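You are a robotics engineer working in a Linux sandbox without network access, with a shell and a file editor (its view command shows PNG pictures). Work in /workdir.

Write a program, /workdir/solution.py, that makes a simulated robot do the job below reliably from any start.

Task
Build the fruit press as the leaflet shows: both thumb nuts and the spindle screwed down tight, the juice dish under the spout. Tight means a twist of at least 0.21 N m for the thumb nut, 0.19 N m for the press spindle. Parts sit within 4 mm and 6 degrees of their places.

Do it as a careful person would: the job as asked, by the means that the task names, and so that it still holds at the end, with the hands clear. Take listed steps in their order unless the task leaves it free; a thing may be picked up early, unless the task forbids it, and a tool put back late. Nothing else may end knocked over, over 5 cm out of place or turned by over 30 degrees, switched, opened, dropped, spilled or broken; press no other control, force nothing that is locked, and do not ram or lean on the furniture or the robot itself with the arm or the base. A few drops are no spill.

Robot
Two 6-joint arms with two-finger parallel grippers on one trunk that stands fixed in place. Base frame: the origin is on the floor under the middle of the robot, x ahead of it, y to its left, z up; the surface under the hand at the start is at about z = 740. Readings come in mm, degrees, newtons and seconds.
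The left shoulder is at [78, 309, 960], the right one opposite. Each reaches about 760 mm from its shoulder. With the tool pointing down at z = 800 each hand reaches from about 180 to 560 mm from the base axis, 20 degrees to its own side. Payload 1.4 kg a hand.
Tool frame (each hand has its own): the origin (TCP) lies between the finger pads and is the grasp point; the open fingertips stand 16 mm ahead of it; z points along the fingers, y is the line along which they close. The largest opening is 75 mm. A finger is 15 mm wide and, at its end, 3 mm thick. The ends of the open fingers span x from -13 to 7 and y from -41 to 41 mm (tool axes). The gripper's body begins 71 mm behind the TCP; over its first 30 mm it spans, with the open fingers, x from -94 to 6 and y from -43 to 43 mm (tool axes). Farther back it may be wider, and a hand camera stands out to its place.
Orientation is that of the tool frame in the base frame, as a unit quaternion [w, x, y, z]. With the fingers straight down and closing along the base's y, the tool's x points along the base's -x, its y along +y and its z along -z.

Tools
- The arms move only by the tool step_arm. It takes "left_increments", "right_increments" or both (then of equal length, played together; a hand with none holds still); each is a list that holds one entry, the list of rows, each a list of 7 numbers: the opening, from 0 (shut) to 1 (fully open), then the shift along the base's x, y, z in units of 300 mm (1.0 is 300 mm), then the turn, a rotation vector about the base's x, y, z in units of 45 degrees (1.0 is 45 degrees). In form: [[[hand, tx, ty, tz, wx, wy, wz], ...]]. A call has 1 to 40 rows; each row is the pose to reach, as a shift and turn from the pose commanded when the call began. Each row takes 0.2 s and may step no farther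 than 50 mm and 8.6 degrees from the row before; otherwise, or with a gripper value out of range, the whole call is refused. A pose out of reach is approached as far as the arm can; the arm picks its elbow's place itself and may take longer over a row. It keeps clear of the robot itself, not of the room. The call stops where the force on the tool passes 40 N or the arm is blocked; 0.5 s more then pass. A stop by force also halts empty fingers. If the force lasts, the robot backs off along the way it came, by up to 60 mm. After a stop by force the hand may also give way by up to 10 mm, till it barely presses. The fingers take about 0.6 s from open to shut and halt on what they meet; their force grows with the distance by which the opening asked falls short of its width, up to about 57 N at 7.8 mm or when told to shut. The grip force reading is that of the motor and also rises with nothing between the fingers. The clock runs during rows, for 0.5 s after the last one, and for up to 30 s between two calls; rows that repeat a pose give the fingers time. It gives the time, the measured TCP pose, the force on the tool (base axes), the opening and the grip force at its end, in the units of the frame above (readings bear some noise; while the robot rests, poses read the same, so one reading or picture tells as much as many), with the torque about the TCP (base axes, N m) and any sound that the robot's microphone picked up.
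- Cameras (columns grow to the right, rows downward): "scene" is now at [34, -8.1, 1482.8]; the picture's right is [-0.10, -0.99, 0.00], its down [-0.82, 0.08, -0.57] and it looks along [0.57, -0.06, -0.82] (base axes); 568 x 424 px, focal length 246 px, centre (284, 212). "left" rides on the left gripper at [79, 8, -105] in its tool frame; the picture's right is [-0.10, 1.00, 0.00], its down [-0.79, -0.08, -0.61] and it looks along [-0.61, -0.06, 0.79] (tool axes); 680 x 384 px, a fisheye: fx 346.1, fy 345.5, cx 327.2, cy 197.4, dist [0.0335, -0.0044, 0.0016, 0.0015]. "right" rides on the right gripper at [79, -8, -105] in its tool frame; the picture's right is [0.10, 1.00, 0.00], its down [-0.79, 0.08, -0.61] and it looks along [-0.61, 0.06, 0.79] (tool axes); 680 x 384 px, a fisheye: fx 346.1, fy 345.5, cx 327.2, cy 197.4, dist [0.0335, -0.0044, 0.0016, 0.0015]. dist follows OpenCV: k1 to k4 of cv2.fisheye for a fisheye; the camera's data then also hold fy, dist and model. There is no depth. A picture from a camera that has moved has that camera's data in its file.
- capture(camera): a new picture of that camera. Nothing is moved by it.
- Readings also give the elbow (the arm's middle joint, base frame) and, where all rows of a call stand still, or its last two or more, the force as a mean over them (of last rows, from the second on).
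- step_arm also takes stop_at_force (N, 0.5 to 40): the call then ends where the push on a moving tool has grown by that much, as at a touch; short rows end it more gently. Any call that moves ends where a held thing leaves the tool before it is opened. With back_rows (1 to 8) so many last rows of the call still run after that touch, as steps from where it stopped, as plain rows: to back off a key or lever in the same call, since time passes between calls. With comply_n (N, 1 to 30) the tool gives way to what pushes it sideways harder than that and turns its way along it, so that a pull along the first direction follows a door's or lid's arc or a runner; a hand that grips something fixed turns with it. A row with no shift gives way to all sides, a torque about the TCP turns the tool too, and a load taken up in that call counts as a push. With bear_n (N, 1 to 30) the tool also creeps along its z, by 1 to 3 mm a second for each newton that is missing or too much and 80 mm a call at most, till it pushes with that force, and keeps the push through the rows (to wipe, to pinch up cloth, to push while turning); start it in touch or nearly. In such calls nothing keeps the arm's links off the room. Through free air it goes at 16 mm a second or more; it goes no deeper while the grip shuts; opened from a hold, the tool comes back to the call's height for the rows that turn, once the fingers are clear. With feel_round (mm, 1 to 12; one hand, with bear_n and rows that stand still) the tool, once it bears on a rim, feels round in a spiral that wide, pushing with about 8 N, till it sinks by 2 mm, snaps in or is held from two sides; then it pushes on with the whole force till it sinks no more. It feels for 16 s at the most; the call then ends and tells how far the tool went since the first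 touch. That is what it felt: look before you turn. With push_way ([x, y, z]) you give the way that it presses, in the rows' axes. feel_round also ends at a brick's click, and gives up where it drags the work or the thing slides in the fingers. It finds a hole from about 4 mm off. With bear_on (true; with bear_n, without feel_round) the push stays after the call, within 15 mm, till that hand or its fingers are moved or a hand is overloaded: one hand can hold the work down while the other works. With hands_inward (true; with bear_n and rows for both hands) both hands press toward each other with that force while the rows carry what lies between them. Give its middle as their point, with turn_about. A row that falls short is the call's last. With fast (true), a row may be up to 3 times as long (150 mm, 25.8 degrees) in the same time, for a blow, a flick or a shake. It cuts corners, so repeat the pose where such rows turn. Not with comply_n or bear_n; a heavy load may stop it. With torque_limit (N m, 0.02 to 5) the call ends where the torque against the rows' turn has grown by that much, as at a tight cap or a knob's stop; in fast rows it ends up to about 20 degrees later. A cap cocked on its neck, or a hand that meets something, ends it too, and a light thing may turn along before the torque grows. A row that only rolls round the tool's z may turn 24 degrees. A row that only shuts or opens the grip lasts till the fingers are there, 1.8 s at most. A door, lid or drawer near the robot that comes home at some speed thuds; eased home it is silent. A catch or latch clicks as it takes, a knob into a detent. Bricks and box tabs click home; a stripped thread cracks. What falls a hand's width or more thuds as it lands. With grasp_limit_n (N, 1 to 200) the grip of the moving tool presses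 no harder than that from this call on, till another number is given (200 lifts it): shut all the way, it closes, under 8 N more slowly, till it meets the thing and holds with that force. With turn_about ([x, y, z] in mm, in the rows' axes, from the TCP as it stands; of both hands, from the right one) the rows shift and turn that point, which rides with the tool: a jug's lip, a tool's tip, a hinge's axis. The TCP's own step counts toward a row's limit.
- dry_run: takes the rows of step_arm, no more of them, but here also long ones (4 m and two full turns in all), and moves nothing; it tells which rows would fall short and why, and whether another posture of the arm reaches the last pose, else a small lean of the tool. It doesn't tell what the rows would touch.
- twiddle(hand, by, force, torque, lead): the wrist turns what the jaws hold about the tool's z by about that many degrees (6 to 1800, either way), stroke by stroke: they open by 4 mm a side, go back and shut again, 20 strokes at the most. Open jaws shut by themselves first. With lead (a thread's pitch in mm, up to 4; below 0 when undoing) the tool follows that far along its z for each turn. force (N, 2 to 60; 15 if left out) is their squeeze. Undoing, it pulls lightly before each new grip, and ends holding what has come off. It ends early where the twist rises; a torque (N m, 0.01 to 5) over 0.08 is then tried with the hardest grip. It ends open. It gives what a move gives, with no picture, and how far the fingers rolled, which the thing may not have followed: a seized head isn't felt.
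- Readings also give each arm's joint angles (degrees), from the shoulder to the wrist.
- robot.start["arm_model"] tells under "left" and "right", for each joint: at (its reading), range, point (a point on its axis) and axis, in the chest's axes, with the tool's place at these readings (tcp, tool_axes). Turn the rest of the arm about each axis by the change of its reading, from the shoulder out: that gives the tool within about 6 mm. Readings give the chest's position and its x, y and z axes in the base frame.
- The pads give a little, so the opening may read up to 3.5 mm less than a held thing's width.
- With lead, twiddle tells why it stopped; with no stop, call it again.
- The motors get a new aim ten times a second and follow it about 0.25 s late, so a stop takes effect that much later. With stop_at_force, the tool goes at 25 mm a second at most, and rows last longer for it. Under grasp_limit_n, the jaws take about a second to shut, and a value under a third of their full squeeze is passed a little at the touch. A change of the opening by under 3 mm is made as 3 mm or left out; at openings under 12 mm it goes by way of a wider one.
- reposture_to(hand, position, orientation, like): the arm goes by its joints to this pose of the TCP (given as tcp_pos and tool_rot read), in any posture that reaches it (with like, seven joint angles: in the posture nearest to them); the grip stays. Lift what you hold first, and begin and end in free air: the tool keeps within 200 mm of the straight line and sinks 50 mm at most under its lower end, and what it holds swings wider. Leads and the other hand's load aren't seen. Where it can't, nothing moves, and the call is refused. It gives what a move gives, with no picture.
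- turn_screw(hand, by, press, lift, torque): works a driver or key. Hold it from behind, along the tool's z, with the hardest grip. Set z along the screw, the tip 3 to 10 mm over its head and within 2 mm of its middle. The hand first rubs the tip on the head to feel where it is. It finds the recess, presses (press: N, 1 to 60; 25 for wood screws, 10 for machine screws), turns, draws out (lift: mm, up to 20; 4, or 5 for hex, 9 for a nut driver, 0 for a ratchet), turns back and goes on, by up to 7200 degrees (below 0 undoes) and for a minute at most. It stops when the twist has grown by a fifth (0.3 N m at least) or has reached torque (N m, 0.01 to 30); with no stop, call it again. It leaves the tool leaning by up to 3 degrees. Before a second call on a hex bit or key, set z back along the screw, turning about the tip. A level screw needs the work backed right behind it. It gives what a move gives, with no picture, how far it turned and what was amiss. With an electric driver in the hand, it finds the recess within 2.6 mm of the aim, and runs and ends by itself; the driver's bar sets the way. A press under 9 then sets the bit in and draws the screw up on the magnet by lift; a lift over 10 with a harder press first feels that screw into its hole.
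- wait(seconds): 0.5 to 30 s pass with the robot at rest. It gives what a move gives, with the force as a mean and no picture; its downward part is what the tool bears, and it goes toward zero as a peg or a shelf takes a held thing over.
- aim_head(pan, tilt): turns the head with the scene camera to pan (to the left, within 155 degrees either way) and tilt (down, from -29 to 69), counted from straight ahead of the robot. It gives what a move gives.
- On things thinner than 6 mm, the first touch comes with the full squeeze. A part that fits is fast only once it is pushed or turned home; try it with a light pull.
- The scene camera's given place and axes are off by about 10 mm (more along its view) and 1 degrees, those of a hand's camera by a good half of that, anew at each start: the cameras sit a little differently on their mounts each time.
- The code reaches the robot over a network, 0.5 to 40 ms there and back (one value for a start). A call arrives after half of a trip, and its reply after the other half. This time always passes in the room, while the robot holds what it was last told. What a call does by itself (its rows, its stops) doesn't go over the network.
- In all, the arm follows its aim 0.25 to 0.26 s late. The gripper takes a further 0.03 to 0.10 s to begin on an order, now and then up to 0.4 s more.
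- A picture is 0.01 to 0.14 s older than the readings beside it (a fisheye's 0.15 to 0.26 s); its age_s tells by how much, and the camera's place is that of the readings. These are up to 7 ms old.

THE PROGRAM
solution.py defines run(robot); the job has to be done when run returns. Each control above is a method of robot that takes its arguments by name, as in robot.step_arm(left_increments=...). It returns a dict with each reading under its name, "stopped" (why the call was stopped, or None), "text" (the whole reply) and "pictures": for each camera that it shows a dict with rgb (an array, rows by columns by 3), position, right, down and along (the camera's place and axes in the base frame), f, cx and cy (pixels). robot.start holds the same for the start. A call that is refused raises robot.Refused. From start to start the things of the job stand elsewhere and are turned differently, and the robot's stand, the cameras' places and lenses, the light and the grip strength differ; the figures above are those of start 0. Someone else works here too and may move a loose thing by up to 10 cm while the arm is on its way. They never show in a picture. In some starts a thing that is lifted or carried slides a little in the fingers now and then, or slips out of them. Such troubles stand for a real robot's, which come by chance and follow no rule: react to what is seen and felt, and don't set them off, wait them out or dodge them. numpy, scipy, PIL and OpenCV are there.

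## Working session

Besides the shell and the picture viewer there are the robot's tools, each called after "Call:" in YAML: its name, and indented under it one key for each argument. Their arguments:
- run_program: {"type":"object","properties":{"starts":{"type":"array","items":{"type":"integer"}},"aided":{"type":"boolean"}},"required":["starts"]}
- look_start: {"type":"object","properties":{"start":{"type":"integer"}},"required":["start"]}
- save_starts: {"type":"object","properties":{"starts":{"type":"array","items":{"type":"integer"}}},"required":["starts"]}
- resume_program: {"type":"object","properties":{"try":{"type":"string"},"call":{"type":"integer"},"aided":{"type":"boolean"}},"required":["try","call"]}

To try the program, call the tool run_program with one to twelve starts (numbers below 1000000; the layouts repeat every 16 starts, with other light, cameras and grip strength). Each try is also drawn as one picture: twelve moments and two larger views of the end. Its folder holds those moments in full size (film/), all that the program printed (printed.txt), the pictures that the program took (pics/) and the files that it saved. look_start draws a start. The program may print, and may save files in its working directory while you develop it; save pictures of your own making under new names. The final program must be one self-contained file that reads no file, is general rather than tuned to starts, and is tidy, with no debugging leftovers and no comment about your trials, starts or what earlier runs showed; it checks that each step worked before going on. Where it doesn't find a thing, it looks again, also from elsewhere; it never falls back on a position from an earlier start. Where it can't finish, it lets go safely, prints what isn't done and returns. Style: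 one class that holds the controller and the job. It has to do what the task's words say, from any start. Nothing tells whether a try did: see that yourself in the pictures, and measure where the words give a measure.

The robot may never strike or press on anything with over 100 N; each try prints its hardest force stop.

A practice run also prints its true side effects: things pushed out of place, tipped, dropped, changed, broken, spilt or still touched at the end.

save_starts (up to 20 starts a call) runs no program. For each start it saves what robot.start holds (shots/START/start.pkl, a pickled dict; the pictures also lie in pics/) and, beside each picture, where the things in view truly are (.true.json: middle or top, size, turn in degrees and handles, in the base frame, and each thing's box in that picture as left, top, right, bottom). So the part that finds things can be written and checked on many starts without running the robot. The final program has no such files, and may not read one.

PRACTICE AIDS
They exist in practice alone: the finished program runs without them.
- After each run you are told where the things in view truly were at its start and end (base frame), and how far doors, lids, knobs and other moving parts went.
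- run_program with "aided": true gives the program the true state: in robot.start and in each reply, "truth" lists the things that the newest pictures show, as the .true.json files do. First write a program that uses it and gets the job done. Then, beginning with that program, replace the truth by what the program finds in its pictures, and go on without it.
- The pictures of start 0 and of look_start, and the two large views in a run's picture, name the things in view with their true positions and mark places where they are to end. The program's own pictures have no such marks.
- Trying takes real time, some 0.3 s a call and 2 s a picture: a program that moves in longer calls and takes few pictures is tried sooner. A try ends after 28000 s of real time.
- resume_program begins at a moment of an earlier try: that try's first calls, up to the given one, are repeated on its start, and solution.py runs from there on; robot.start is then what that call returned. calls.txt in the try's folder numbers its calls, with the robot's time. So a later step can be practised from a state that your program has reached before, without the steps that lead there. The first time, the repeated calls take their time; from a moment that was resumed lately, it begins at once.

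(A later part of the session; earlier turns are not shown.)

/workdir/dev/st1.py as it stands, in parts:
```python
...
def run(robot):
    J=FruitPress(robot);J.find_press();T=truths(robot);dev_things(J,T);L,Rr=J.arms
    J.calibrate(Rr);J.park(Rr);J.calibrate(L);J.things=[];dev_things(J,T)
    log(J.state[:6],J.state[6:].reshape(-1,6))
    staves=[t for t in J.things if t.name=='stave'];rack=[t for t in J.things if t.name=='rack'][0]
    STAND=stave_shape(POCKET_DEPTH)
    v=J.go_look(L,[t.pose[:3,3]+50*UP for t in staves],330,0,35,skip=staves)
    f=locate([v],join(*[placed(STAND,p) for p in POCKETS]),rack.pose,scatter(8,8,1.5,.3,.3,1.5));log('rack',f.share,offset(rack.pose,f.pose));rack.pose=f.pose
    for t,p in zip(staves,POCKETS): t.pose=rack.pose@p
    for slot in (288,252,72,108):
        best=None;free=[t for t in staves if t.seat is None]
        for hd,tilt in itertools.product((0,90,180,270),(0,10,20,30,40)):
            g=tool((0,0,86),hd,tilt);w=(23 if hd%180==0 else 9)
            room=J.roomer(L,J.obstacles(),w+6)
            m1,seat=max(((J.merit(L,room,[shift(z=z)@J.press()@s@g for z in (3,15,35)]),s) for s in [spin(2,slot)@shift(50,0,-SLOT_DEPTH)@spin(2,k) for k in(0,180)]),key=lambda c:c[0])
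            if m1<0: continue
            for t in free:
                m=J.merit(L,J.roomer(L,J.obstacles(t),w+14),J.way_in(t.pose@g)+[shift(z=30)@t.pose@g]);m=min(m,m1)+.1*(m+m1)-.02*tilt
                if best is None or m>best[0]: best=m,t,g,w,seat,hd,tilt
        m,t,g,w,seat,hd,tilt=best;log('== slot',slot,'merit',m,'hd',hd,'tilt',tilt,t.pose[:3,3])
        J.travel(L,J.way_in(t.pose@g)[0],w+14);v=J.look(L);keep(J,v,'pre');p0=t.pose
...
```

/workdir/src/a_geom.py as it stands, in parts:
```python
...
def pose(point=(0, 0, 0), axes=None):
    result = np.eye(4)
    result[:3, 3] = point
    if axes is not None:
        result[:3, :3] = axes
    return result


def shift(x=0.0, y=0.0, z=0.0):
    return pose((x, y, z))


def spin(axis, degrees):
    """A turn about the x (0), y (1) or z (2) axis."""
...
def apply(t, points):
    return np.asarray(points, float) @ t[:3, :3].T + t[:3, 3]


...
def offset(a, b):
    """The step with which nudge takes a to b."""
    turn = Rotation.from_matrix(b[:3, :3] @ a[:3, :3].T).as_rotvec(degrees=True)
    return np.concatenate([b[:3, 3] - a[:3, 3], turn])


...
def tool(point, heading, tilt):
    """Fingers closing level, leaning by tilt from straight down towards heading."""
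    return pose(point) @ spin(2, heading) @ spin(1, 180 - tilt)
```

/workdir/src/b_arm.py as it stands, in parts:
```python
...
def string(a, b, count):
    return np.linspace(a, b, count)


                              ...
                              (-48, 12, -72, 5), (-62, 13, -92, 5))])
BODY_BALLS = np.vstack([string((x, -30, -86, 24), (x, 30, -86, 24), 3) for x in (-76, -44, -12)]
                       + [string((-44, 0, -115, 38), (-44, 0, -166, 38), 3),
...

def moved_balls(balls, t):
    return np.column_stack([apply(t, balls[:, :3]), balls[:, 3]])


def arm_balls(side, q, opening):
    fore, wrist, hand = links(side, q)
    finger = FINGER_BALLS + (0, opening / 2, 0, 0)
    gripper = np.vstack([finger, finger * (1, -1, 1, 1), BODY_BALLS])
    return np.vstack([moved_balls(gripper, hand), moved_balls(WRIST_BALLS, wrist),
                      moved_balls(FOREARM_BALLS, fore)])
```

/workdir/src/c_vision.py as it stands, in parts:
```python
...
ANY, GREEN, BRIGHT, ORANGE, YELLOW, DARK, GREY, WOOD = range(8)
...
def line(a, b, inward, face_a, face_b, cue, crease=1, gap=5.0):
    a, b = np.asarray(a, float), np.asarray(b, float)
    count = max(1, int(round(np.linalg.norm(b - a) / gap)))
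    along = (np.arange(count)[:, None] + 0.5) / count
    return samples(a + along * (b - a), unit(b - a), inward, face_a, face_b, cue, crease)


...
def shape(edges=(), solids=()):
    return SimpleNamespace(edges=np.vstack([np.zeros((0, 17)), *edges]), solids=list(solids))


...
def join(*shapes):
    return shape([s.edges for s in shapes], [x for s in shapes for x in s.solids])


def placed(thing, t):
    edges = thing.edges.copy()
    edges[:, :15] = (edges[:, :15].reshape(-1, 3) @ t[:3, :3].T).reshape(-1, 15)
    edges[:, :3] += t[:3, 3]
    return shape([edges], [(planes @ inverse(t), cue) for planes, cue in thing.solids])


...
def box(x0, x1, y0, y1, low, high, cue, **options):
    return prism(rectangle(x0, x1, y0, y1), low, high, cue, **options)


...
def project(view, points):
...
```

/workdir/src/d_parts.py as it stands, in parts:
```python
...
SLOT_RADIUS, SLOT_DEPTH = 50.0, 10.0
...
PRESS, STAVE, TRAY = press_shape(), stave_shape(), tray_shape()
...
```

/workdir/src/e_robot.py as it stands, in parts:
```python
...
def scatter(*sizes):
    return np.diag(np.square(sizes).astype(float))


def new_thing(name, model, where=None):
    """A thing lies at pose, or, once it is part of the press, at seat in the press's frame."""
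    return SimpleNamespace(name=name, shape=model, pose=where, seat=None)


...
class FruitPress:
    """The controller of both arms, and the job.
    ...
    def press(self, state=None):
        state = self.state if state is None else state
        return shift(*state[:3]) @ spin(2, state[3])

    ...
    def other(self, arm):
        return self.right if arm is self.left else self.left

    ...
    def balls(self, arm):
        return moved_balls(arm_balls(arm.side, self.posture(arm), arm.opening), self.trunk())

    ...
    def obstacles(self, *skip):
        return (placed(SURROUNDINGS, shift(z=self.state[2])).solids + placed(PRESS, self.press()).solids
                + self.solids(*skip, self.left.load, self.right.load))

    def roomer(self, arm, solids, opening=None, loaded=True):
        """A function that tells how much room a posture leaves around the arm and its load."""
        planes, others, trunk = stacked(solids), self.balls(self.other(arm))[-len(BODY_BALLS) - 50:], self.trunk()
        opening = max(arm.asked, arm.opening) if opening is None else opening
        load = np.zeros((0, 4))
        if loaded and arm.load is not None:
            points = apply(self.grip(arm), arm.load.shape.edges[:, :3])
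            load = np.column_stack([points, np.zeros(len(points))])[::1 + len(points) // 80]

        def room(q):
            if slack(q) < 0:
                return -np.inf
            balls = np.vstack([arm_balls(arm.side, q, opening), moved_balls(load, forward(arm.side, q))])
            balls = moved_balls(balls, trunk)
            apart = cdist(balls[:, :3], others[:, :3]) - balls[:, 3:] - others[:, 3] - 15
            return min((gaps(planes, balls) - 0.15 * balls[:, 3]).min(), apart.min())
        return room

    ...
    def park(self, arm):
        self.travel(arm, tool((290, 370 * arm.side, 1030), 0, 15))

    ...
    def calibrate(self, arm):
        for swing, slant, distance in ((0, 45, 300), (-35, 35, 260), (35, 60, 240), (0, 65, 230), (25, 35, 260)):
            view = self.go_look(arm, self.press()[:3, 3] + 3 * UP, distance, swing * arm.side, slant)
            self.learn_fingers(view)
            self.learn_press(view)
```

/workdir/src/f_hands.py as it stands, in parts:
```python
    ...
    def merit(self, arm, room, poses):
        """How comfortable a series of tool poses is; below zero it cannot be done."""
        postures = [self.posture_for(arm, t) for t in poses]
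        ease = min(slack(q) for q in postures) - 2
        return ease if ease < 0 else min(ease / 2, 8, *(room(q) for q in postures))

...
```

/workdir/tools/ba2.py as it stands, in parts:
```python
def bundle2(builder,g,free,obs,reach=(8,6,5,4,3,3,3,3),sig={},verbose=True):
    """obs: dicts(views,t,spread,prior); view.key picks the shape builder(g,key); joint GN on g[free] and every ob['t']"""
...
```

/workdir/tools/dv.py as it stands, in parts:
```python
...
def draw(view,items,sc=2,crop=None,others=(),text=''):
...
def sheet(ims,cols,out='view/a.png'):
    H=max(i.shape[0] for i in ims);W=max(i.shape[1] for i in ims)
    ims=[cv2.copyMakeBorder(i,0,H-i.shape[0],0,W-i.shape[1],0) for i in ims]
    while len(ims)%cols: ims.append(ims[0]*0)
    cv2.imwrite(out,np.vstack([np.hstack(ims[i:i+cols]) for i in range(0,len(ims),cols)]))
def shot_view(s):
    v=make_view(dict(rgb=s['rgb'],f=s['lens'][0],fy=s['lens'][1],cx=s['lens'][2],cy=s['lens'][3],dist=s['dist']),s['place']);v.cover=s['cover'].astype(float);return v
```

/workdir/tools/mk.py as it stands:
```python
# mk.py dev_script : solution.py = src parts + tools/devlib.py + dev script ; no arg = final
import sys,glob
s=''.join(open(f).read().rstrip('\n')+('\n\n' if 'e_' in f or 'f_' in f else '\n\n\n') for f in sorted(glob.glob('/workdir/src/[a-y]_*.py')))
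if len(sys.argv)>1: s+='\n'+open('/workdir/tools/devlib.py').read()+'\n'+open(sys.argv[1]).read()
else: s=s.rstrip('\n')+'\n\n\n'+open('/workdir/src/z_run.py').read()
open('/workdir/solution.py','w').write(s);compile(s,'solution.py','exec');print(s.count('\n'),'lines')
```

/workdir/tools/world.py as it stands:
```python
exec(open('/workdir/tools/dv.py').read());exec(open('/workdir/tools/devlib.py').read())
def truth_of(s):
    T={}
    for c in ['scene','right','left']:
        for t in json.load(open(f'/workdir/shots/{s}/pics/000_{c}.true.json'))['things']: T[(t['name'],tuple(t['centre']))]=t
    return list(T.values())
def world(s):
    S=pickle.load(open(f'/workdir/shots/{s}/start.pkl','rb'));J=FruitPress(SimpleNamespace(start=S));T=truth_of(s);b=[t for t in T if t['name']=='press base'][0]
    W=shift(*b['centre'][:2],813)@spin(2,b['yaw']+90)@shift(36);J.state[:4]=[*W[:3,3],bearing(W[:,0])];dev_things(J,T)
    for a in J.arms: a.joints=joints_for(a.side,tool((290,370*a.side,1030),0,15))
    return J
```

View /workdir/view/a.png

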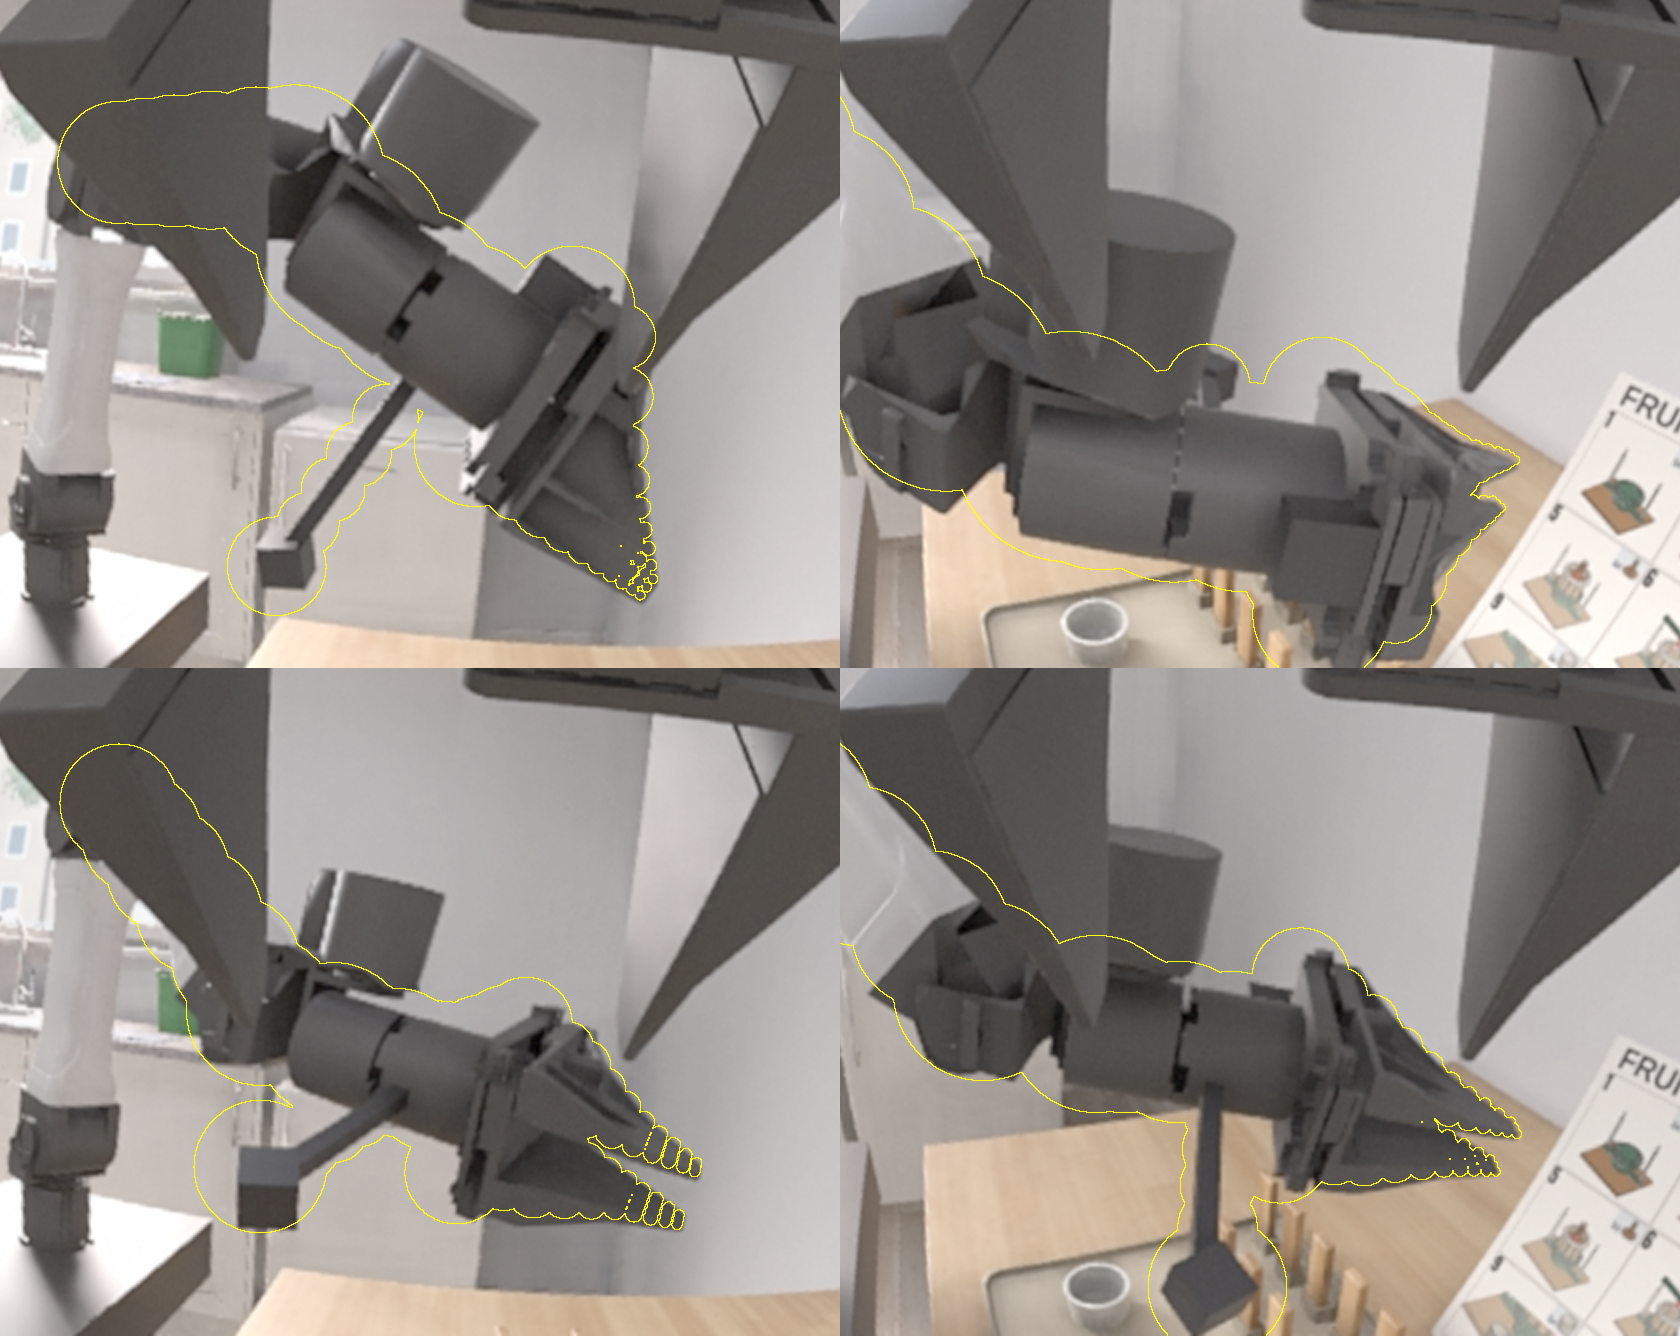

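```bash
cd /workdir && cat > /tmp/t.py <<'E'
exec(open('/workdir/tools/dv.py').read());exec(open('/workdir/tools/ba2.py').read())
S=pickle.load(open('runs/012_start4/shots.pkl','rb'));J=FruitPress(SimpleNamespace(start=pickle.load(open('shots/4/start.pkl','rb'))));M=J.left.mount;print(M)
def B(g,k=None):
    c=placed(box(-g['a'],g['a'],-g['b'],g['b'],-g['c'],g['c'],DARK,gap=2.3),pose((g['x'],g['y'],g['z']),M[:3,:3]))
    F=[]
    for s in(-1,1):
        F+=[line((6.9,s*12,15.8),(6.9,s*12,-40),(-1,0,0),(1,0,0),(0,-s,0),DARK,0,4),line((6.9,s*13,15.8),(6.9,s*17.8,-11),(-1,-s,0),(1,0,0),(0,s,0),DARK,0,4)]
    return join(c,shape(F))
g=dict(a=12,b=12,c=12,x=91,y=9,z=-121);obs=[]
for s in S:
    v=shot_view(s);v.cover=v.cover[:0];obs.append(dict(views=[v],t=s['left'],spread=scatter(.7,.7,.7,.2,.2,.2),prior=s['left']))
g=bundle2(B,g,list(g),obs,reach=(8,6,5,4,3,3));ims=[]
for o in obs:
    v=o['views'][0];c=project(v,apply(o['t'],(91,9,-121)));ims.append(draw(v,[(B(g),o['t'])],3,(c[0]-40,c[1]-40,c[0]+40,c[1]+40)));print(offset(o['prior'],o['t']))
sheet(ims,6)
E
python /tmp/t.py
```

```text
[[  -0.1    -0.79   -0.61   78.9 ]
 [   1.     -0.08   -0.06    7.95]
 [  -0.     -0.61    0.79 -105.23]
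 [   0.      0.      0.      1.  ]]
0 share 0.239 min 0.12 rms 0.650
5 share 0.529 min 0.27 rms 0.558
a=9.66(0.22) b=11.87(0.28) c=10.74(0.16) x=87.05(0.45) y=8.46(0.39) z=-121.32(0.41)
[-0.27 -0.29 -0.78  0.01 -0.03  0.01]
[-0.31 -0.04 -0.68 -0.02 -0.02  0.01]
[-0.77 -0.13 -1.03 -0.09 -0.08  0.1 ]
[ 0.31  0.1  -0.67  0.03 -0.14  0.01]
[-0.24 -0.25 -0.45  0.03 -0.04  0.02]
[-0.13  0.17  0.24  0.07  0.02 -0.02]
```

View /workdir/view/a.png

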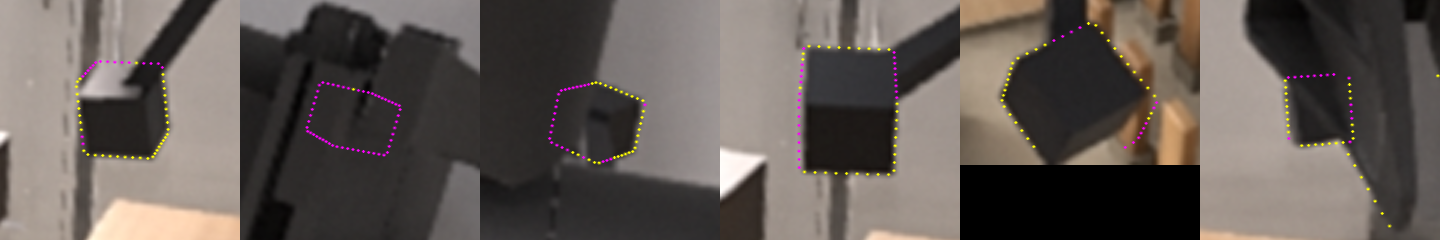

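```bash
cd /workdir && python - <<'E'
p='src/b_arm.py';s=open(p).read()
a=s.index('BODY_BALLS = ');b=s.index('def moved_balls')
s=s[:a]+'''CAMERA_CUBE = apply(shift(87.5, 8.5, -120.5) @ spin(1, -37.5), list(itertools.product((-5.5, 5.5), repeat=3)))
BODY_BALLS = np.vstack([string((x, -33, -76, 13), (x, 33, -76, 13), 4) for x in (-85, -65, -44, -23, -3)]
                       + [string((-44, 0, -108, 32), (-44, 0, -176, 34), 4), [(-84, 0, -98, 20)],
                          string((-8, 1, -124, 7), (72, 7.5, -121, 7), 9), np.insert(CAMERA_CUBE, 3, 7.5, axis=1)])
WRIST_BALLS = np.array([(0, 0, 0, 45), (40, 0, 10, 42), (74, 0, 68, 42)])
FOREARM_BALLS = string((0, 0, 20, 50), (205, 0, 60, 40), 5)


'''+s[b:]
s=s.replace("finger * (1, -1, 1, 1), BODY_BALLS])","finger * (1, -1, 1, 1), BODY_BALLS * (1, side, 1, 1)])")
open(p,'w').write(s)
p='src/e_robot.py';s=open(p).read()
s=s.replace("self.balls(self.other(arm))[-len(BODY_BALLS) - 50:]","self.balls(self.other(arm))")
open(p,'w').write(s)
E
cat > /tmp/t.py <<'E'
exec(open('/workdir/tools/world.py').read())
for s in range(16):
  J=world(s);L=J.left;print('L%d'%s,J.state[[0,1,3]].round());placed_=[]
  for slot in(288,252,72,108,324,0,36,216,144,180):
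    out=[];base=J.obstacles()
    for a in J.arms:
     for hd in(0,90):
      w=(23 if hd%180==0 else 9);room=J.roomer(a,base,w+5);best=(-9,0)
      for k in(0,180):
        st=spin(2,slot)@shift(50,0,-SLOT_DEPTH)@spin(2,k)
        for tilt in range(-20,91,10):
            g=tool((0,0,88),hd,tilt);m=J.merit(a,room,[shift(z=z)@J.press()@st@g for z in(5,15,35)])
            if m>best[0]: best=(m,tilt)
      out.append('%s%.0f@%d'%('nw'[hd>0] if a is L else 'NW'[hd>0],*best) if best[0]>0.5 else '')
    print('  %d:'%slot,*filter(None,out),end=';');t=new_thing('s',STAVE,np.eye(4));t.seat=st;J.things.append(t)
  print()
E
timeout 500 python /tmp/t.py
```

```text
L0 [516. -47.   1.]
  288: n3@50 w8@80 W8@30;  252: w3@40 W4@20;  72: w8@40 N6@40 W8@50;  108: w3@40 W3@40;  324: n2@70 N2@70 W7@40;  0: n2@70 w3@80 N2@70;  36: n1@80 w3@40 N2@70;  216: w3@40 W4@-20;  144: n1@90 W4@20;  180: n1@90 w3@40 N1@90 W4@20;
L1 [523. -38.  -4.]
  288: n3@50 w8@70 W8@30;  252: w3@40 W4@20;  72: w8@40 N6@40 W8@60;  108: w3@40 W3@40;  324: n2@70 N2@70 W7@40;  0: n2@70 N2@70;  36: n2@70 w3@40 N2@70;  216: w3@40;  144: n1@90 W4@20;  180: n1@90 w3@40 N1@90 W4@20;
L2 [543.  19.  -2.]
  288: n3@50 w8@60 W8@40;  252: w3@40 W3@40;  72: w8@40 N3@50 W8@80;  108: w3@40 W3@40;  324: n2@70 N2@80 W7@50;  0: n2@70 N2@70;  36: n2@70 w2@50 N2@70;  216: w3@40 N1@90;  144: n1@90 W3@40;  180: n1@90 w3@40 N1@90 W3@40;
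L3 [456. -43.  -7.]
  288: n6@40 w8@60 N5@20 W8@20;  252: w3@40 W4@10;  72: w8@30 N8@30 W8@40;  108: w4@20 N1@50 W4@20;  324: n2@70 N2@70 W7@20;  0: n2@70 N2@70 W7@30;  36: n2@70 w3@40 N2@70;  216: w4@20 W6@20;  144: w1@-10 W4@10;  180: w4@20 W4@10;
L4 [443. -85.   6.]
  288: n6@40 N5@0 W8@10;  252: n2@70 w3@40 W4@10;  72: n4@30 w8@30 N8@20 W8@20;  108: w5@-20 N1@50 W4@10;  324: n2@70 N2@70 W7@20;  0: n2@70 w3@40 N2@70 W4@30;  36: w3@40 N2@70 W3@40;  216: w3@40 W7@0;  144: w7@50 W4@10;  180: w4@20 W4@10;
L5 [ 438. -129.  -91.]
  288: w8@40 N8@10 W8@-20;  252: w3@40 W8@10;  72: n8@50 N8@20 W8@20;  108: n2@70 w3@40 N2@70 W1@20;  324: w7@40 W8@10;  0: n2@70 w6@60 N1@20 W8@10;  36: n2@70 N2@70 W4@10;  216: n1@90 N1@20 W8@10;  144: w3@40 N2@70 W5@-20;  180: n1@90 w3@40 N2@70 W4@10;
L6 [503.  28.  84.]
  288: n6@40 w8@60 N8@50 W1@90;  252: n2@70 N2@70 W3@40;  72: n8@20 w4@-20 W8@30;  108: w7@20 W4@-20;  324: n2@70 w3@40 N2@70;  0: w4@20 N2@70 W3@80;  36: n1@90 w4@20 W3@40;  216: n2@70 w3@80 W3@40;  144: w7@30 N1@90 W2@50;  180: n2@70 w3@40 N1@90 W3@40;
L7 [469. -40.   0.]
  288: n6@40 w8@70 N2@20 W8@20;  252: w3@40 W4@10;  72: w8@30 N8@30 W8@40;  108: w4@20 W4@20;  324: n2@70 N2@70 W7@40;  0: n2@70 w1@50 N2@70 W4@40;  36: n2@70 w3@40 N2@70;  216: w4@20 W6@-10;  144: W4@10;  180: w4@20 W4@10;
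L8 [513.   2.  -2.]
  288: n5@40 w8@60 W8@30;  252: w3@40 W4@20;  72: w8@30 N5@40 W8@70;  108: w4@20 W3@40;  324: n2@70 N2@70 W7@40;  0: n2@70 N2@70;  36: n2@70 w3@40 N2@70;  216: w3@40 N1@90;  144: n1@90 W3@40;  180: n1@90 w4@20 N1@90 W4@20;
L9 [487. -31.   3.]
  288: n6@40 w8@70 W8@20;  252: n2@70 w3@40 W4@10;  72: w8@30 N6@40 W8@50;  108: w4@20 N2@60 W4@20;  324: n2@70 N2@70 W7@30;  0: n2@70 w3@80 N2@70;  36: n1@70 w3@40 N2@70;  216: w3@40 W5@-20;  144: n1@90 W4@20;  180: n1@90 w4@20 N1@90 W4@10;
L10 [485.   4.  -6.]
  288: n6@40 w8@50 N3@30 W8@30;  252: n2@60 w3@40 W4@20;  72: w8@30 N6@40 W8@70;  108: w4@20 N2@70 W3@40;  324: n2@70 N2@70 W7@30;  0: n2@70 N2@70 W7@60;  36: n2@70 w3@40 N2@70;  216: w4@20 W1@30;  144: w4@-20 W4@20;  180: n1@90 w4@20 N1@90 W4@20;
L11 [518. -35.   0.]
  288: n3@50 w8@80 W8@30;  252: w3@40 W4@20;  72: w8@40 N6@40 W8@50;  108: w3@40 W3@40;  324: n2@70 N2@70 W7@40;  0: n2@70 N2@70;  36: n2@80 w3@40 N2@70;  216: w3@40 W2@-20;  144: n1@90 W4@20;  180: n1@90 w3@40 N1@90 W4@20;
L12 [507.   7.   4.]
  288: n6@40 w8@70 W8@30;  252: n2@70 w3@40 W4@20;  72: w8@30 N5@40 W8@60;  108: w4@20 W3@40;  324: n2@70 N2@70 W7@40;  0: n2@70 w3@80 N2@70;  36: n2@70 w3@40 N2@70;  216: w4@20 N1@90;  144: W3@40;  180: n1@90 w4@20 N1@90 W4@20;
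L13 [482. -26.   2.]
  288: n6@40 w8@70 W8@30;  252: w3@40 W4@10;  72: w8@30 N6@40 W8@50;  108: w4@20 W4@20;  324: n2@70 N2@70 W7@50;  0: n2@70 N2@70;  36: n2@70 w3@40 N2@70;  216: w4@20 W5@-20;  144: W4@20;  180: n1@90 w4@20 N1@90 W4@10;
L14 [522.  14.   5.]
  288: n6@40 w8@70 W8@40;  252: w3@40 W3@40;  72: w8@30 N3@50 W8@60;  108: w4@20 W3@40;  324: n2@70 N2@70 W7@40;  0: n2@70 N2@70;  36: n2@70 w3@40 N2@70;  216: w3@40 N1@90;  144: n1@90 W3@40;  180: n1@90 w4@20 N1@90 W3@40;
L15 [470. -40.  -1.]
  288: n6@40 w8@70 N2@20 W8@20;  252: w3@40 W4@10;  72: w8@30 N8@30 W8@40;  108: w4@20 W4@20;  324: n2@70 N2@70 W7@40;  0: n2@70 N2@70 W5@40;  36: n2@70 w3@40 N2@70;  216: w4@20 W5@-10;  144: W4@10;  180: w4@20 W4@10;
```

```bash
cd /workdir && python - <<'E'
p='src/a_geom.py';s=open(p).read()
s=s.rstrip('\n')+'''


def pinch(point, heading, tilt):
    """As tool, but with the middle of the pads' last centimetre at point."""
    return tool(point, heading, tilt) @ shift(z=-8)
'''
open(p,'w').write(s)
p='dev/st1.py';s=open(p).read()
s=s.replace("for slot in (288,252,72,108):","for slot in (72,108,288,252):").replace("(0,10,20,30,40)):","range(0,81,10)):").replace("g=tool((0,0,86),hd,tilt)","g=pinch((0,0,82),hd,tilt)")
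s=s.replace("J.calibrate(Rr);J.park(Rr);J.calibrate(L);","J.calibrate(Rr);J.park(Rr);J.calibrate(L);")
open(p,'w').write(s)
E
python tools/mk.py dev/st1.py
```

```text
1058 lines
```

Call:
run_program:
  starts: [4]
  aided: true

```text
start 4: the program ran to its end; ended at 235 s after 190 calls; force stops 0; side effects: none; picture: runs/013_start4/film.png
truly, at the start (base frame, mm): press base middle [407.0, -89.0, 836.0], turned -84.0 degrees; beech stave middle [520.0, 319.0, 787.0], turned -89.0 degrees; beech stave middle [521.0, 269.0, 787.0], turned -89.0 degrees; beech stave middle [522.0, 219.0, 787.0], turned -89.0 degrees; beech stave middle [523.0, 169.0, 787.0], turned -89.0 degrees; beech stave middle [524.0, 119.0, 787.0], turned -89.0 degrees; beech stave middle [455.0, 318.0, 787.0], turned -89.0 degrees; beech stave middle [456.0, 268.0, 787.0], turned -89.0 degrees; beech stave middle [457.0, 218.0, 787.0], turned -89.0 degrees; beech stave middle [458.0, 168.0, 787.0], turned -89.0 degrees; beech stave middle [459.0, 118.0, 787.0], turned -89.0 degrees; steel hoop middle [338.0, 165.0, 752.0], turned -89.0 degrees; pressing plate middle [488.0, -320.0, 789.0], turned -90.0 degrees; cross beam middle [293.0, -390.0, 753.0], turned -90.0 degrees; juice dish middle [345.0, 283.0, 761.0], turned 44.0 degrees; thumb nut middle [395.0, -308.0, 754.0], turned 92.0 degrees
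truly, at the end (base frame, mm): press base middle [407.0, -89.0, 836.0], turned -84.0 degrees; beech stave middle [520.0, 319.0, 787.0], turned -89.0 degrees; beech stave middle [521.0, 269.0, 787.0], turned -89.0 degrees; beech stave middle [522.0, 219.0, 787.0], turned -89.0 degrees; beech stave middle [523.0, 169.0, 787.0], turned -89.0 degrees; beech stave middle [524.0, 119.0, 787.0], turned -89.0 degrees; beech stave middle [452.0, -36.0, 842.0], turned 168.0 degrees; beech stave middle [456.0, 268.0, 787.0], turned -89.0 degrees; beech stave middle [432.0, -134.0, 843.0], turned -11.0 degrees; beech stave middle [463.0, -130.0, 842.0], turned -156.0 degrees; beech stave middle [421.0, -40.0, 842.0], turned 24.0 degrees; steel hoop middle [338.0, 165.0, 752.0], turned -89.0 degrees; pressing plate middle [488.0, -320.0, 789.0], turned -90.0 degrees; cross beam middle [293.0, -390.0, 753.0], turned -90.0 degrees; juice dish middle [345.0, 283.0, 761.0], turned 44.0 degrees; thumb nut middle [395.0, -308.0, 754.0], turned 92.0 degrees
```

```bash
cd /workdir && cut -c1-230 runs/013_start4/out.txt | tail -n +8
```

```text
rack 0.87 [ 0.81  0.03 -1.82  0.08  0.13 -0.18]
== slot 72 merit 9.00 hd 90 tilt 30 [444.37 317.92 745.69]
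sight True 0.72 [ 1.26 -1.24 -0.49  0.54 -0.24 -0.48]
at grasp [ 0.47 -0.45  2.71 -0.12 -0.28 -0.01] F [-0.2 -0.7  0.3] T [-0.03 -0.01  0.  ] w 23.10 0.00
shut [ 0.68  0.42  1.54 -0.15 -0.32 -0.19] F [ 1.2 -0.9  0.9] T [-0.01  0.06  0.01] w 8.10 39.40
lift None F [ 3.8 -1.  -1.3] T [-0.02  0.02  0.04] w 7.90 38.70
 see left True 0.84 248 True 0.84 48 off [-2.02 -0.82  5.64 -0.41  0.15 -0.28] sd [1.03 0.5  1.13] grip [ 0.24 -1.12  0.2   0.41 -0.    0.03]
 see right True 0.85 314 True 0.59 34 off [-3.38 -0.62  8.02 -0.32  0.71 -0.44] sd [0.42 0.3  0.52] grip [ 0.91 -1.01 -1.59  0.47  0.59  0.14]
 see left True 0.83 246 True 0.74 43 off [ 0.18  0.94  5.31  0.11  0.13 -0.08] sd [0.41 0.25 0.48] grip [ 0.79 -1.04 -1.42  0.47  0.58  0.27]
 see right True 0.85 312 True 0.72 42 off [-0.12  1.02  5.51  0.16  0.32 -0.09] sd [0.32 0.23 0.39] grip [ 0.92 -1.01 -1.73  0.47  0.77  0.28]
hover F [-0.1  0.6  0.2] T [-0.01  0.03 -0.05] w 7.90 37.80
down None [  0.01   0.14 -12.27  -0.15  -0.01  -0.18] F [0.  0.6 0.1] T [0.02 0.03 0.01] w 7.90 38.40
time: 87.5
left_tcp_pos: [445.8, -42.8, 896.8]
left_tool_rot: [0.275, 0.084, 0.957, -0.049]
left_contact_force: [0.0, 0.6, 0.1]
left_ft_torque: [0.02, 0.03, 0.01]
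left_opening: 7.9
left_grasp_force: 38.4
left_joint angles: [44.1, 38.2, 0.0, 75.2, 37.5, 105.1, 30.1]
left_elbow: [191.9, 172.0, 1167.1]
 see left True 0.85 277 True 0.78 35 off [ -0.02  -0.01 -12.62  -0.09  -0.1   -0.22] sd [0.37 0.25 0.42] grip [ 0.92 -1.02 -1.69  0.48  0.76  0.35]
 see right True 0.86 300 True 0.79 34 off [ -0.08  -0.   -12.61  -0.11  -0.19  -0.22] sd [0.31 0.23 0.4 ] grip [ 0.93 -1.01 -1.72  0.49  0.68  0.35]
back [ 0.34  1.27 -4.84  0.39  0.56 -0.26]
 stands 0.82 [-0.04 -0.06 -5.62 -0.31 -1.06 -0.07]
 stands 0.68 [-0.06  0.04 -0.55  2.56 -1.06  0.05]
== slot 108 merit 7.58 hd 270 tilt 40 [447.24 117.94 745.42]
sight True 0.82 [ 2.21 -0.85  0.32  0.2  -0.26 -0.03]
at grasp [ 0.24  0.57  2.55 -0.27  0.02  0.17] F [-0.8 -0.5  0.6] T [-0.02 -0.03 -0.01] w 22.90 0.10
shut [ 0.84  0.57  2.44 -0.12 -0.11  0.16] F [ 1.1 -0.2  1. ] T [ 0.07 -0.03  0.06] w 8.10 41.50
lift None F [-0.5  0.2  0.2] T [ 0.01 -0.02  0.  ] w 7.90 40.60
 see left True 0.82 203 True 0.76 47 off [ 1.46  2.93  9.12  0.63 -0.9  -0.24] sd [1.12 0.45 0.92] grip [-1.65  1.53  2.07 -0.03 -1.08  0.21]
 see right True 0.73 217 True 0.72 42 off [ 0.06  3.11  9.74  0.51 -0.37 -0.31] sd [0.53 0.39 0.51] grip [-1.37  1.58  0.98  0.03 -0.59  0.24]
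 see left True 0.62 160 True 0.83 49 off [ 0.12  0.21  6.63 -0.08 -0.17 -0.34] sd [0.49 0.29 0.46] grip [-1.37  1.55  1.07  0.19 -0.53  0.26]
 see right True 0.73 216 True 0.75 43 off [-0.28  0.34  6.51 -0.12  0.   -0.29] sd [0.39 0.29 0.37] grip [-1.4   1.55  1.26  0.13 -0.46  0.22]
hover F [-0.4  2.3 -0.5] T [0.01 0.   0.  ] w 7.90 40.10
down None [  0.16   0.11 -13.78  -0.17   0.    -0.1 ] F [ 1.7 -2.5  1. ] T [ 0.05  0.05 -0.04] w 7.90 40.60
time: 135.8
left_tcp_pos: [412.0, -50.3, 895.0]
left_tool_rot: [0.335, -0.218, 0.916, 0.046]
left_contact_force: [1.7, -2.5, 1.0]
left_ft_torque: [0.05, 0.05, -0.04]
left_opening: 7.9
left_grasp_force: 40.6
left_joint angles: [52.7, 43.2, 0.0, 67.2, 56.7, 127.7, 75.0]
left_elbow: [181.0, 140.1, 1152
 see left True 0.82 245 True 0.80 35 off [  0.62   0.22 -13.84  -0.23  -0.09  -0.05] sd [0.44 0.27 0.39] grip [-1.38  1.52  1.26  0.14 -0.48  0.21]
 see right True 0.77 214 True 0.76 31 off [  0.16   0.56 -13.82  -0.15   0.02  -0.05] sd [0.37 0.28 0.35] grip [-1.37  1.53  1.09  0.15 -0.46  0.2 ]
back [-0.44  1.24 -4.64  0.33  0.37 -0.03]
 stands 0.90 [ 0.   -0.08 -3.87  0.22 -0.88 -0.04]
 stands 0.71 [-0.07  0.03 -3.26 -0.17 -0.15 -0.07]
== slot 288 merit 7.41 hd 0 tilt 40 [446.52 167.93 745.48]
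sight True 0.93 [-0.01 -1.39  0.01 -0.03 -0.08  0.17]
at grasp [-0.41  0.67  2.19  0.04 -0.05  0.02] F [ 2.9 -0.7  0.3] T [ 0.02  0.07 -0.01] w 37.00 0.00
shut [ 0.29  0.55  1.94 -0.18 -0.19 -0.06] F [-0.6  0.2  1.1] T [-0.02  0.01  0.  ] w 22.10 32.40
lift None F [ 0.4  0.6 -1.8] T [ 0.03 -0.04  0.01] w 22.10 31.70
 see left True 0.87 92 True 0.89 58 off [ 0.7  -2.89  9.34 -2.61  0.09  0.02] sd [0.36 0.68 0.62] grip [-2.92 -1.36  3.08  1.02 -2.19 -0.62]
 see right True 0.87 255 True 0.71 41 off [ 0.11 -1.89 10.23 -1.96  0.41 -0.1 ] sd [0.3  0.38 0.41] grip [-2.68 -1.32  2.32  1.08 -1.6  -0.52]
 see left True 0.88 102 True 0.82 54 off [ 1.09  1.09  6.4  -0.13  0.02 -0.01] sd [0.25 0.38 0.37] grip [-2.67 -1.35  2.31  1.18 -1.62 -0.54]
 see right True 0.85 253 True 0.69 41 off [ 0.89  1.63  6.73  0.23  0.15 -0.1 ] sd [0.24 0.3  0.32] grip [-2.59 -1.33  2.05  1.24 -1.3  -0.44]
hover F [ 0.7  0.  -0.1] T [0.   0.04 0.  ] w 22.10 31.60
down None [  0.52  -0.05 -13.08  -0.03  -0.1   -0.26] F [ 0.8 -0.5  1.7] T [ 0.05  0.03 -0.03] w 22.10 31.80
time: 179.0
left_tcp_pos: [455.2, -133.5, 899.8]
left_tool_rot: [0.304, 0.502, 0.787, -0.189]
left_contact_force: [0.8, -0.5, 1.7]
left_ft_torque: [0.05, 0.03, -0.03]
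left_opening: 22.1
left_grasp_force: 31.8
left_joint angles: [45.2, 47.1, 0.0, 63.5, 29.0, 77.3, -15.2]
left_elbow: [210.9, 149.0, 11
 see left True 0.83 64 True 0.65 33 off [  0.02  -0.27 -13.18  -0.1   -0.02  -0.31] sd [0.25 0.4  0.36] grip [-2.58 -1.29  2.    1.22 -1.3  -0.46]
 see right True 0.83 244 True 0.80 35 off [  0.08  -0.39 -13.25   0.04   0.04  -0.45] sd [0.23 0.33 0.32] grip [-2.57 -1.3   2.03  1.3  -1.15 -0.35]
back [-0.98 -0.67 -4.89  0.54  0.28  0.06]
 stands 0.75 [ 0.02  0.06 -5.2  -1.72 -0.66 -0.13]
 stands 0.80 [ 0.16 -0.13 -2.74 -0.44 -0.18 -0.26]
== slot 252 merit 6.81 hd 270 tilt 40 [445.8  217.93 745.55]
sight True 0.81 [ 1.22 -0.45 -0.14  0.11  0.78 -0.51]
at grasp [ 0.83  0.35  2.49  0.23 -0.27 -0.08] F [0.2 0.4 0.7] T [0.   0.01 0.02] w 24.10 0.00
shut [-0.06  0.17  0.42  0.24  0.08 -0.04] F [-0.2  0.3  0. ] T [0. 0. 0.] w 8.20 39.10
lift None F [ 0.7  0.3 -1. ] T [-0.02 -0.01 -0.01] w 8.20 38.70
 see left True 0.73 158 True 0.86 50 off [ 0.75 -0.66  5.43 -0.03 -0.83 -0.54] sd [1.2  0.55 1.03] grip [-2.09  0.67  1.17 -0.17 -1.14  0.41]
 see right True 0.72 187 True 0.59 34 off [-1.14  0.23  6.66  0.26  0.08 -0.71] sd [0.41 0.29 0.43] grip [-1.52  0.77 -0.69 -0.1  -0.27  0.55]
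 see left False 0.42 99 True 0.60 33 off [-2.47  0.76  2.67  0.12  0.39 -0.27] sd [0.42 0.3  0.43] grip [-1.58  0.69 -0.76 -0.01 -0.27  0.61]
 see right True 0.74 184 True 0.58 33 off [-2.37  0.93  2.79  0.23  0.51 -0.23] sd [0.34 0.28 0.34] grip [-1.69  0.69 -0.69 -0.04 -0.2   0.59]
hover F [ 2.8 -1.3 -0.1] T [-0.01  0.02 -0.04] w 8.20 39.10
down None [ -0.59  -0.84 -12.37  -0.33   0.06  -0.04] F [-0.1  0.1  0.6] T [ 0.    0.05 -0.04] w 8.20 39.20
time: 223.0
left_tcp_pos: [420.9, -141.4, 897.3]
left_tool_rot: [0.346, 0.073, 0.933, -0.065]
left_contact_force: [-0.1, 0.1, 0.6]
left_ft_torque: [0.0, 0.05, -0.04]
left_opening: 8.2
left_grasp_force: 39.2
left_joint angles: [55.4, 47.5, 0.0, 62.1, 36.6, 115.2, 38.6]
left_elbow: [182.0, 122.9, 1138
 see left True 0.70 162 True 0.90 37 off [  0.24  -0.56 -12.52  -0.34  -0.04  -0.2 ] sd [0.37 0.25 0.37] grip [-1.64  0.59 -0.64  0.1  -0.2   0.7 ]
 see right True 0.71 178 True 0.56 24 off [ -0.04  -0.11 -12.24  -0.25   0.04  -0.19] sd [0.3  0.23 0.36] grip [-1.64  0.59 -0.61  0.09 -0.18  0.69]
back [ 0.02  1.61 -4.65  0.55  0.38 -0.16]
 stands 0.97 [-0.11 -0.38 -2.76 -0.55 -0.51 -0.62]
 stands 0.55 [-0.03  0.03 -4.8  -0.08  0.05  0.03]
real 202
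```

```bash
cd /workdir
cat > tools/sv.py <<'E'
# sv.py run idx-list scale cols [crop radius mm-free]
exec(open('/workdir/tools/dv.py').read())
S=pickle.load(open(glob.glob('runs/'+sys.argv[1]+'*/shots.pkl')[0],'rb'));ims=[]
if len(sys.argv)<3: print([(i,s['tag'],s['arm'][0]) for i,s in enumerate(S)]);sys.exit()
for k in eval(sys.argv[2]):
    s=S[k];v=shot_view(s);it=[(PRESS,s['press'])]
    if s.get('held') is not None: it.append((globals()[s.get('kind','stave').upper()],s['held']))
    R=int(sys.argv[5]) if len(sys.argv)>5 else 0;crop=None
    if R: c=np.clip(project(v,it[-1][1][:3,3]),(R,min(R,192)),(680-R,max(384-R,192)));crop=(c[0]-R,c[1]-R,c[0]+R,c[1]+R)
    ims.append(draw(v,it if not os.environ.get('RAW') else [],float(sys.argv[3]),crop,text='%d %s'%(k,s['tag'])))
sheet(ims,int(sys.argv[4]))
E
python tools/sv.py 013 "[28,29,30,31]" 1.2 2
```

```text
(no output)
```

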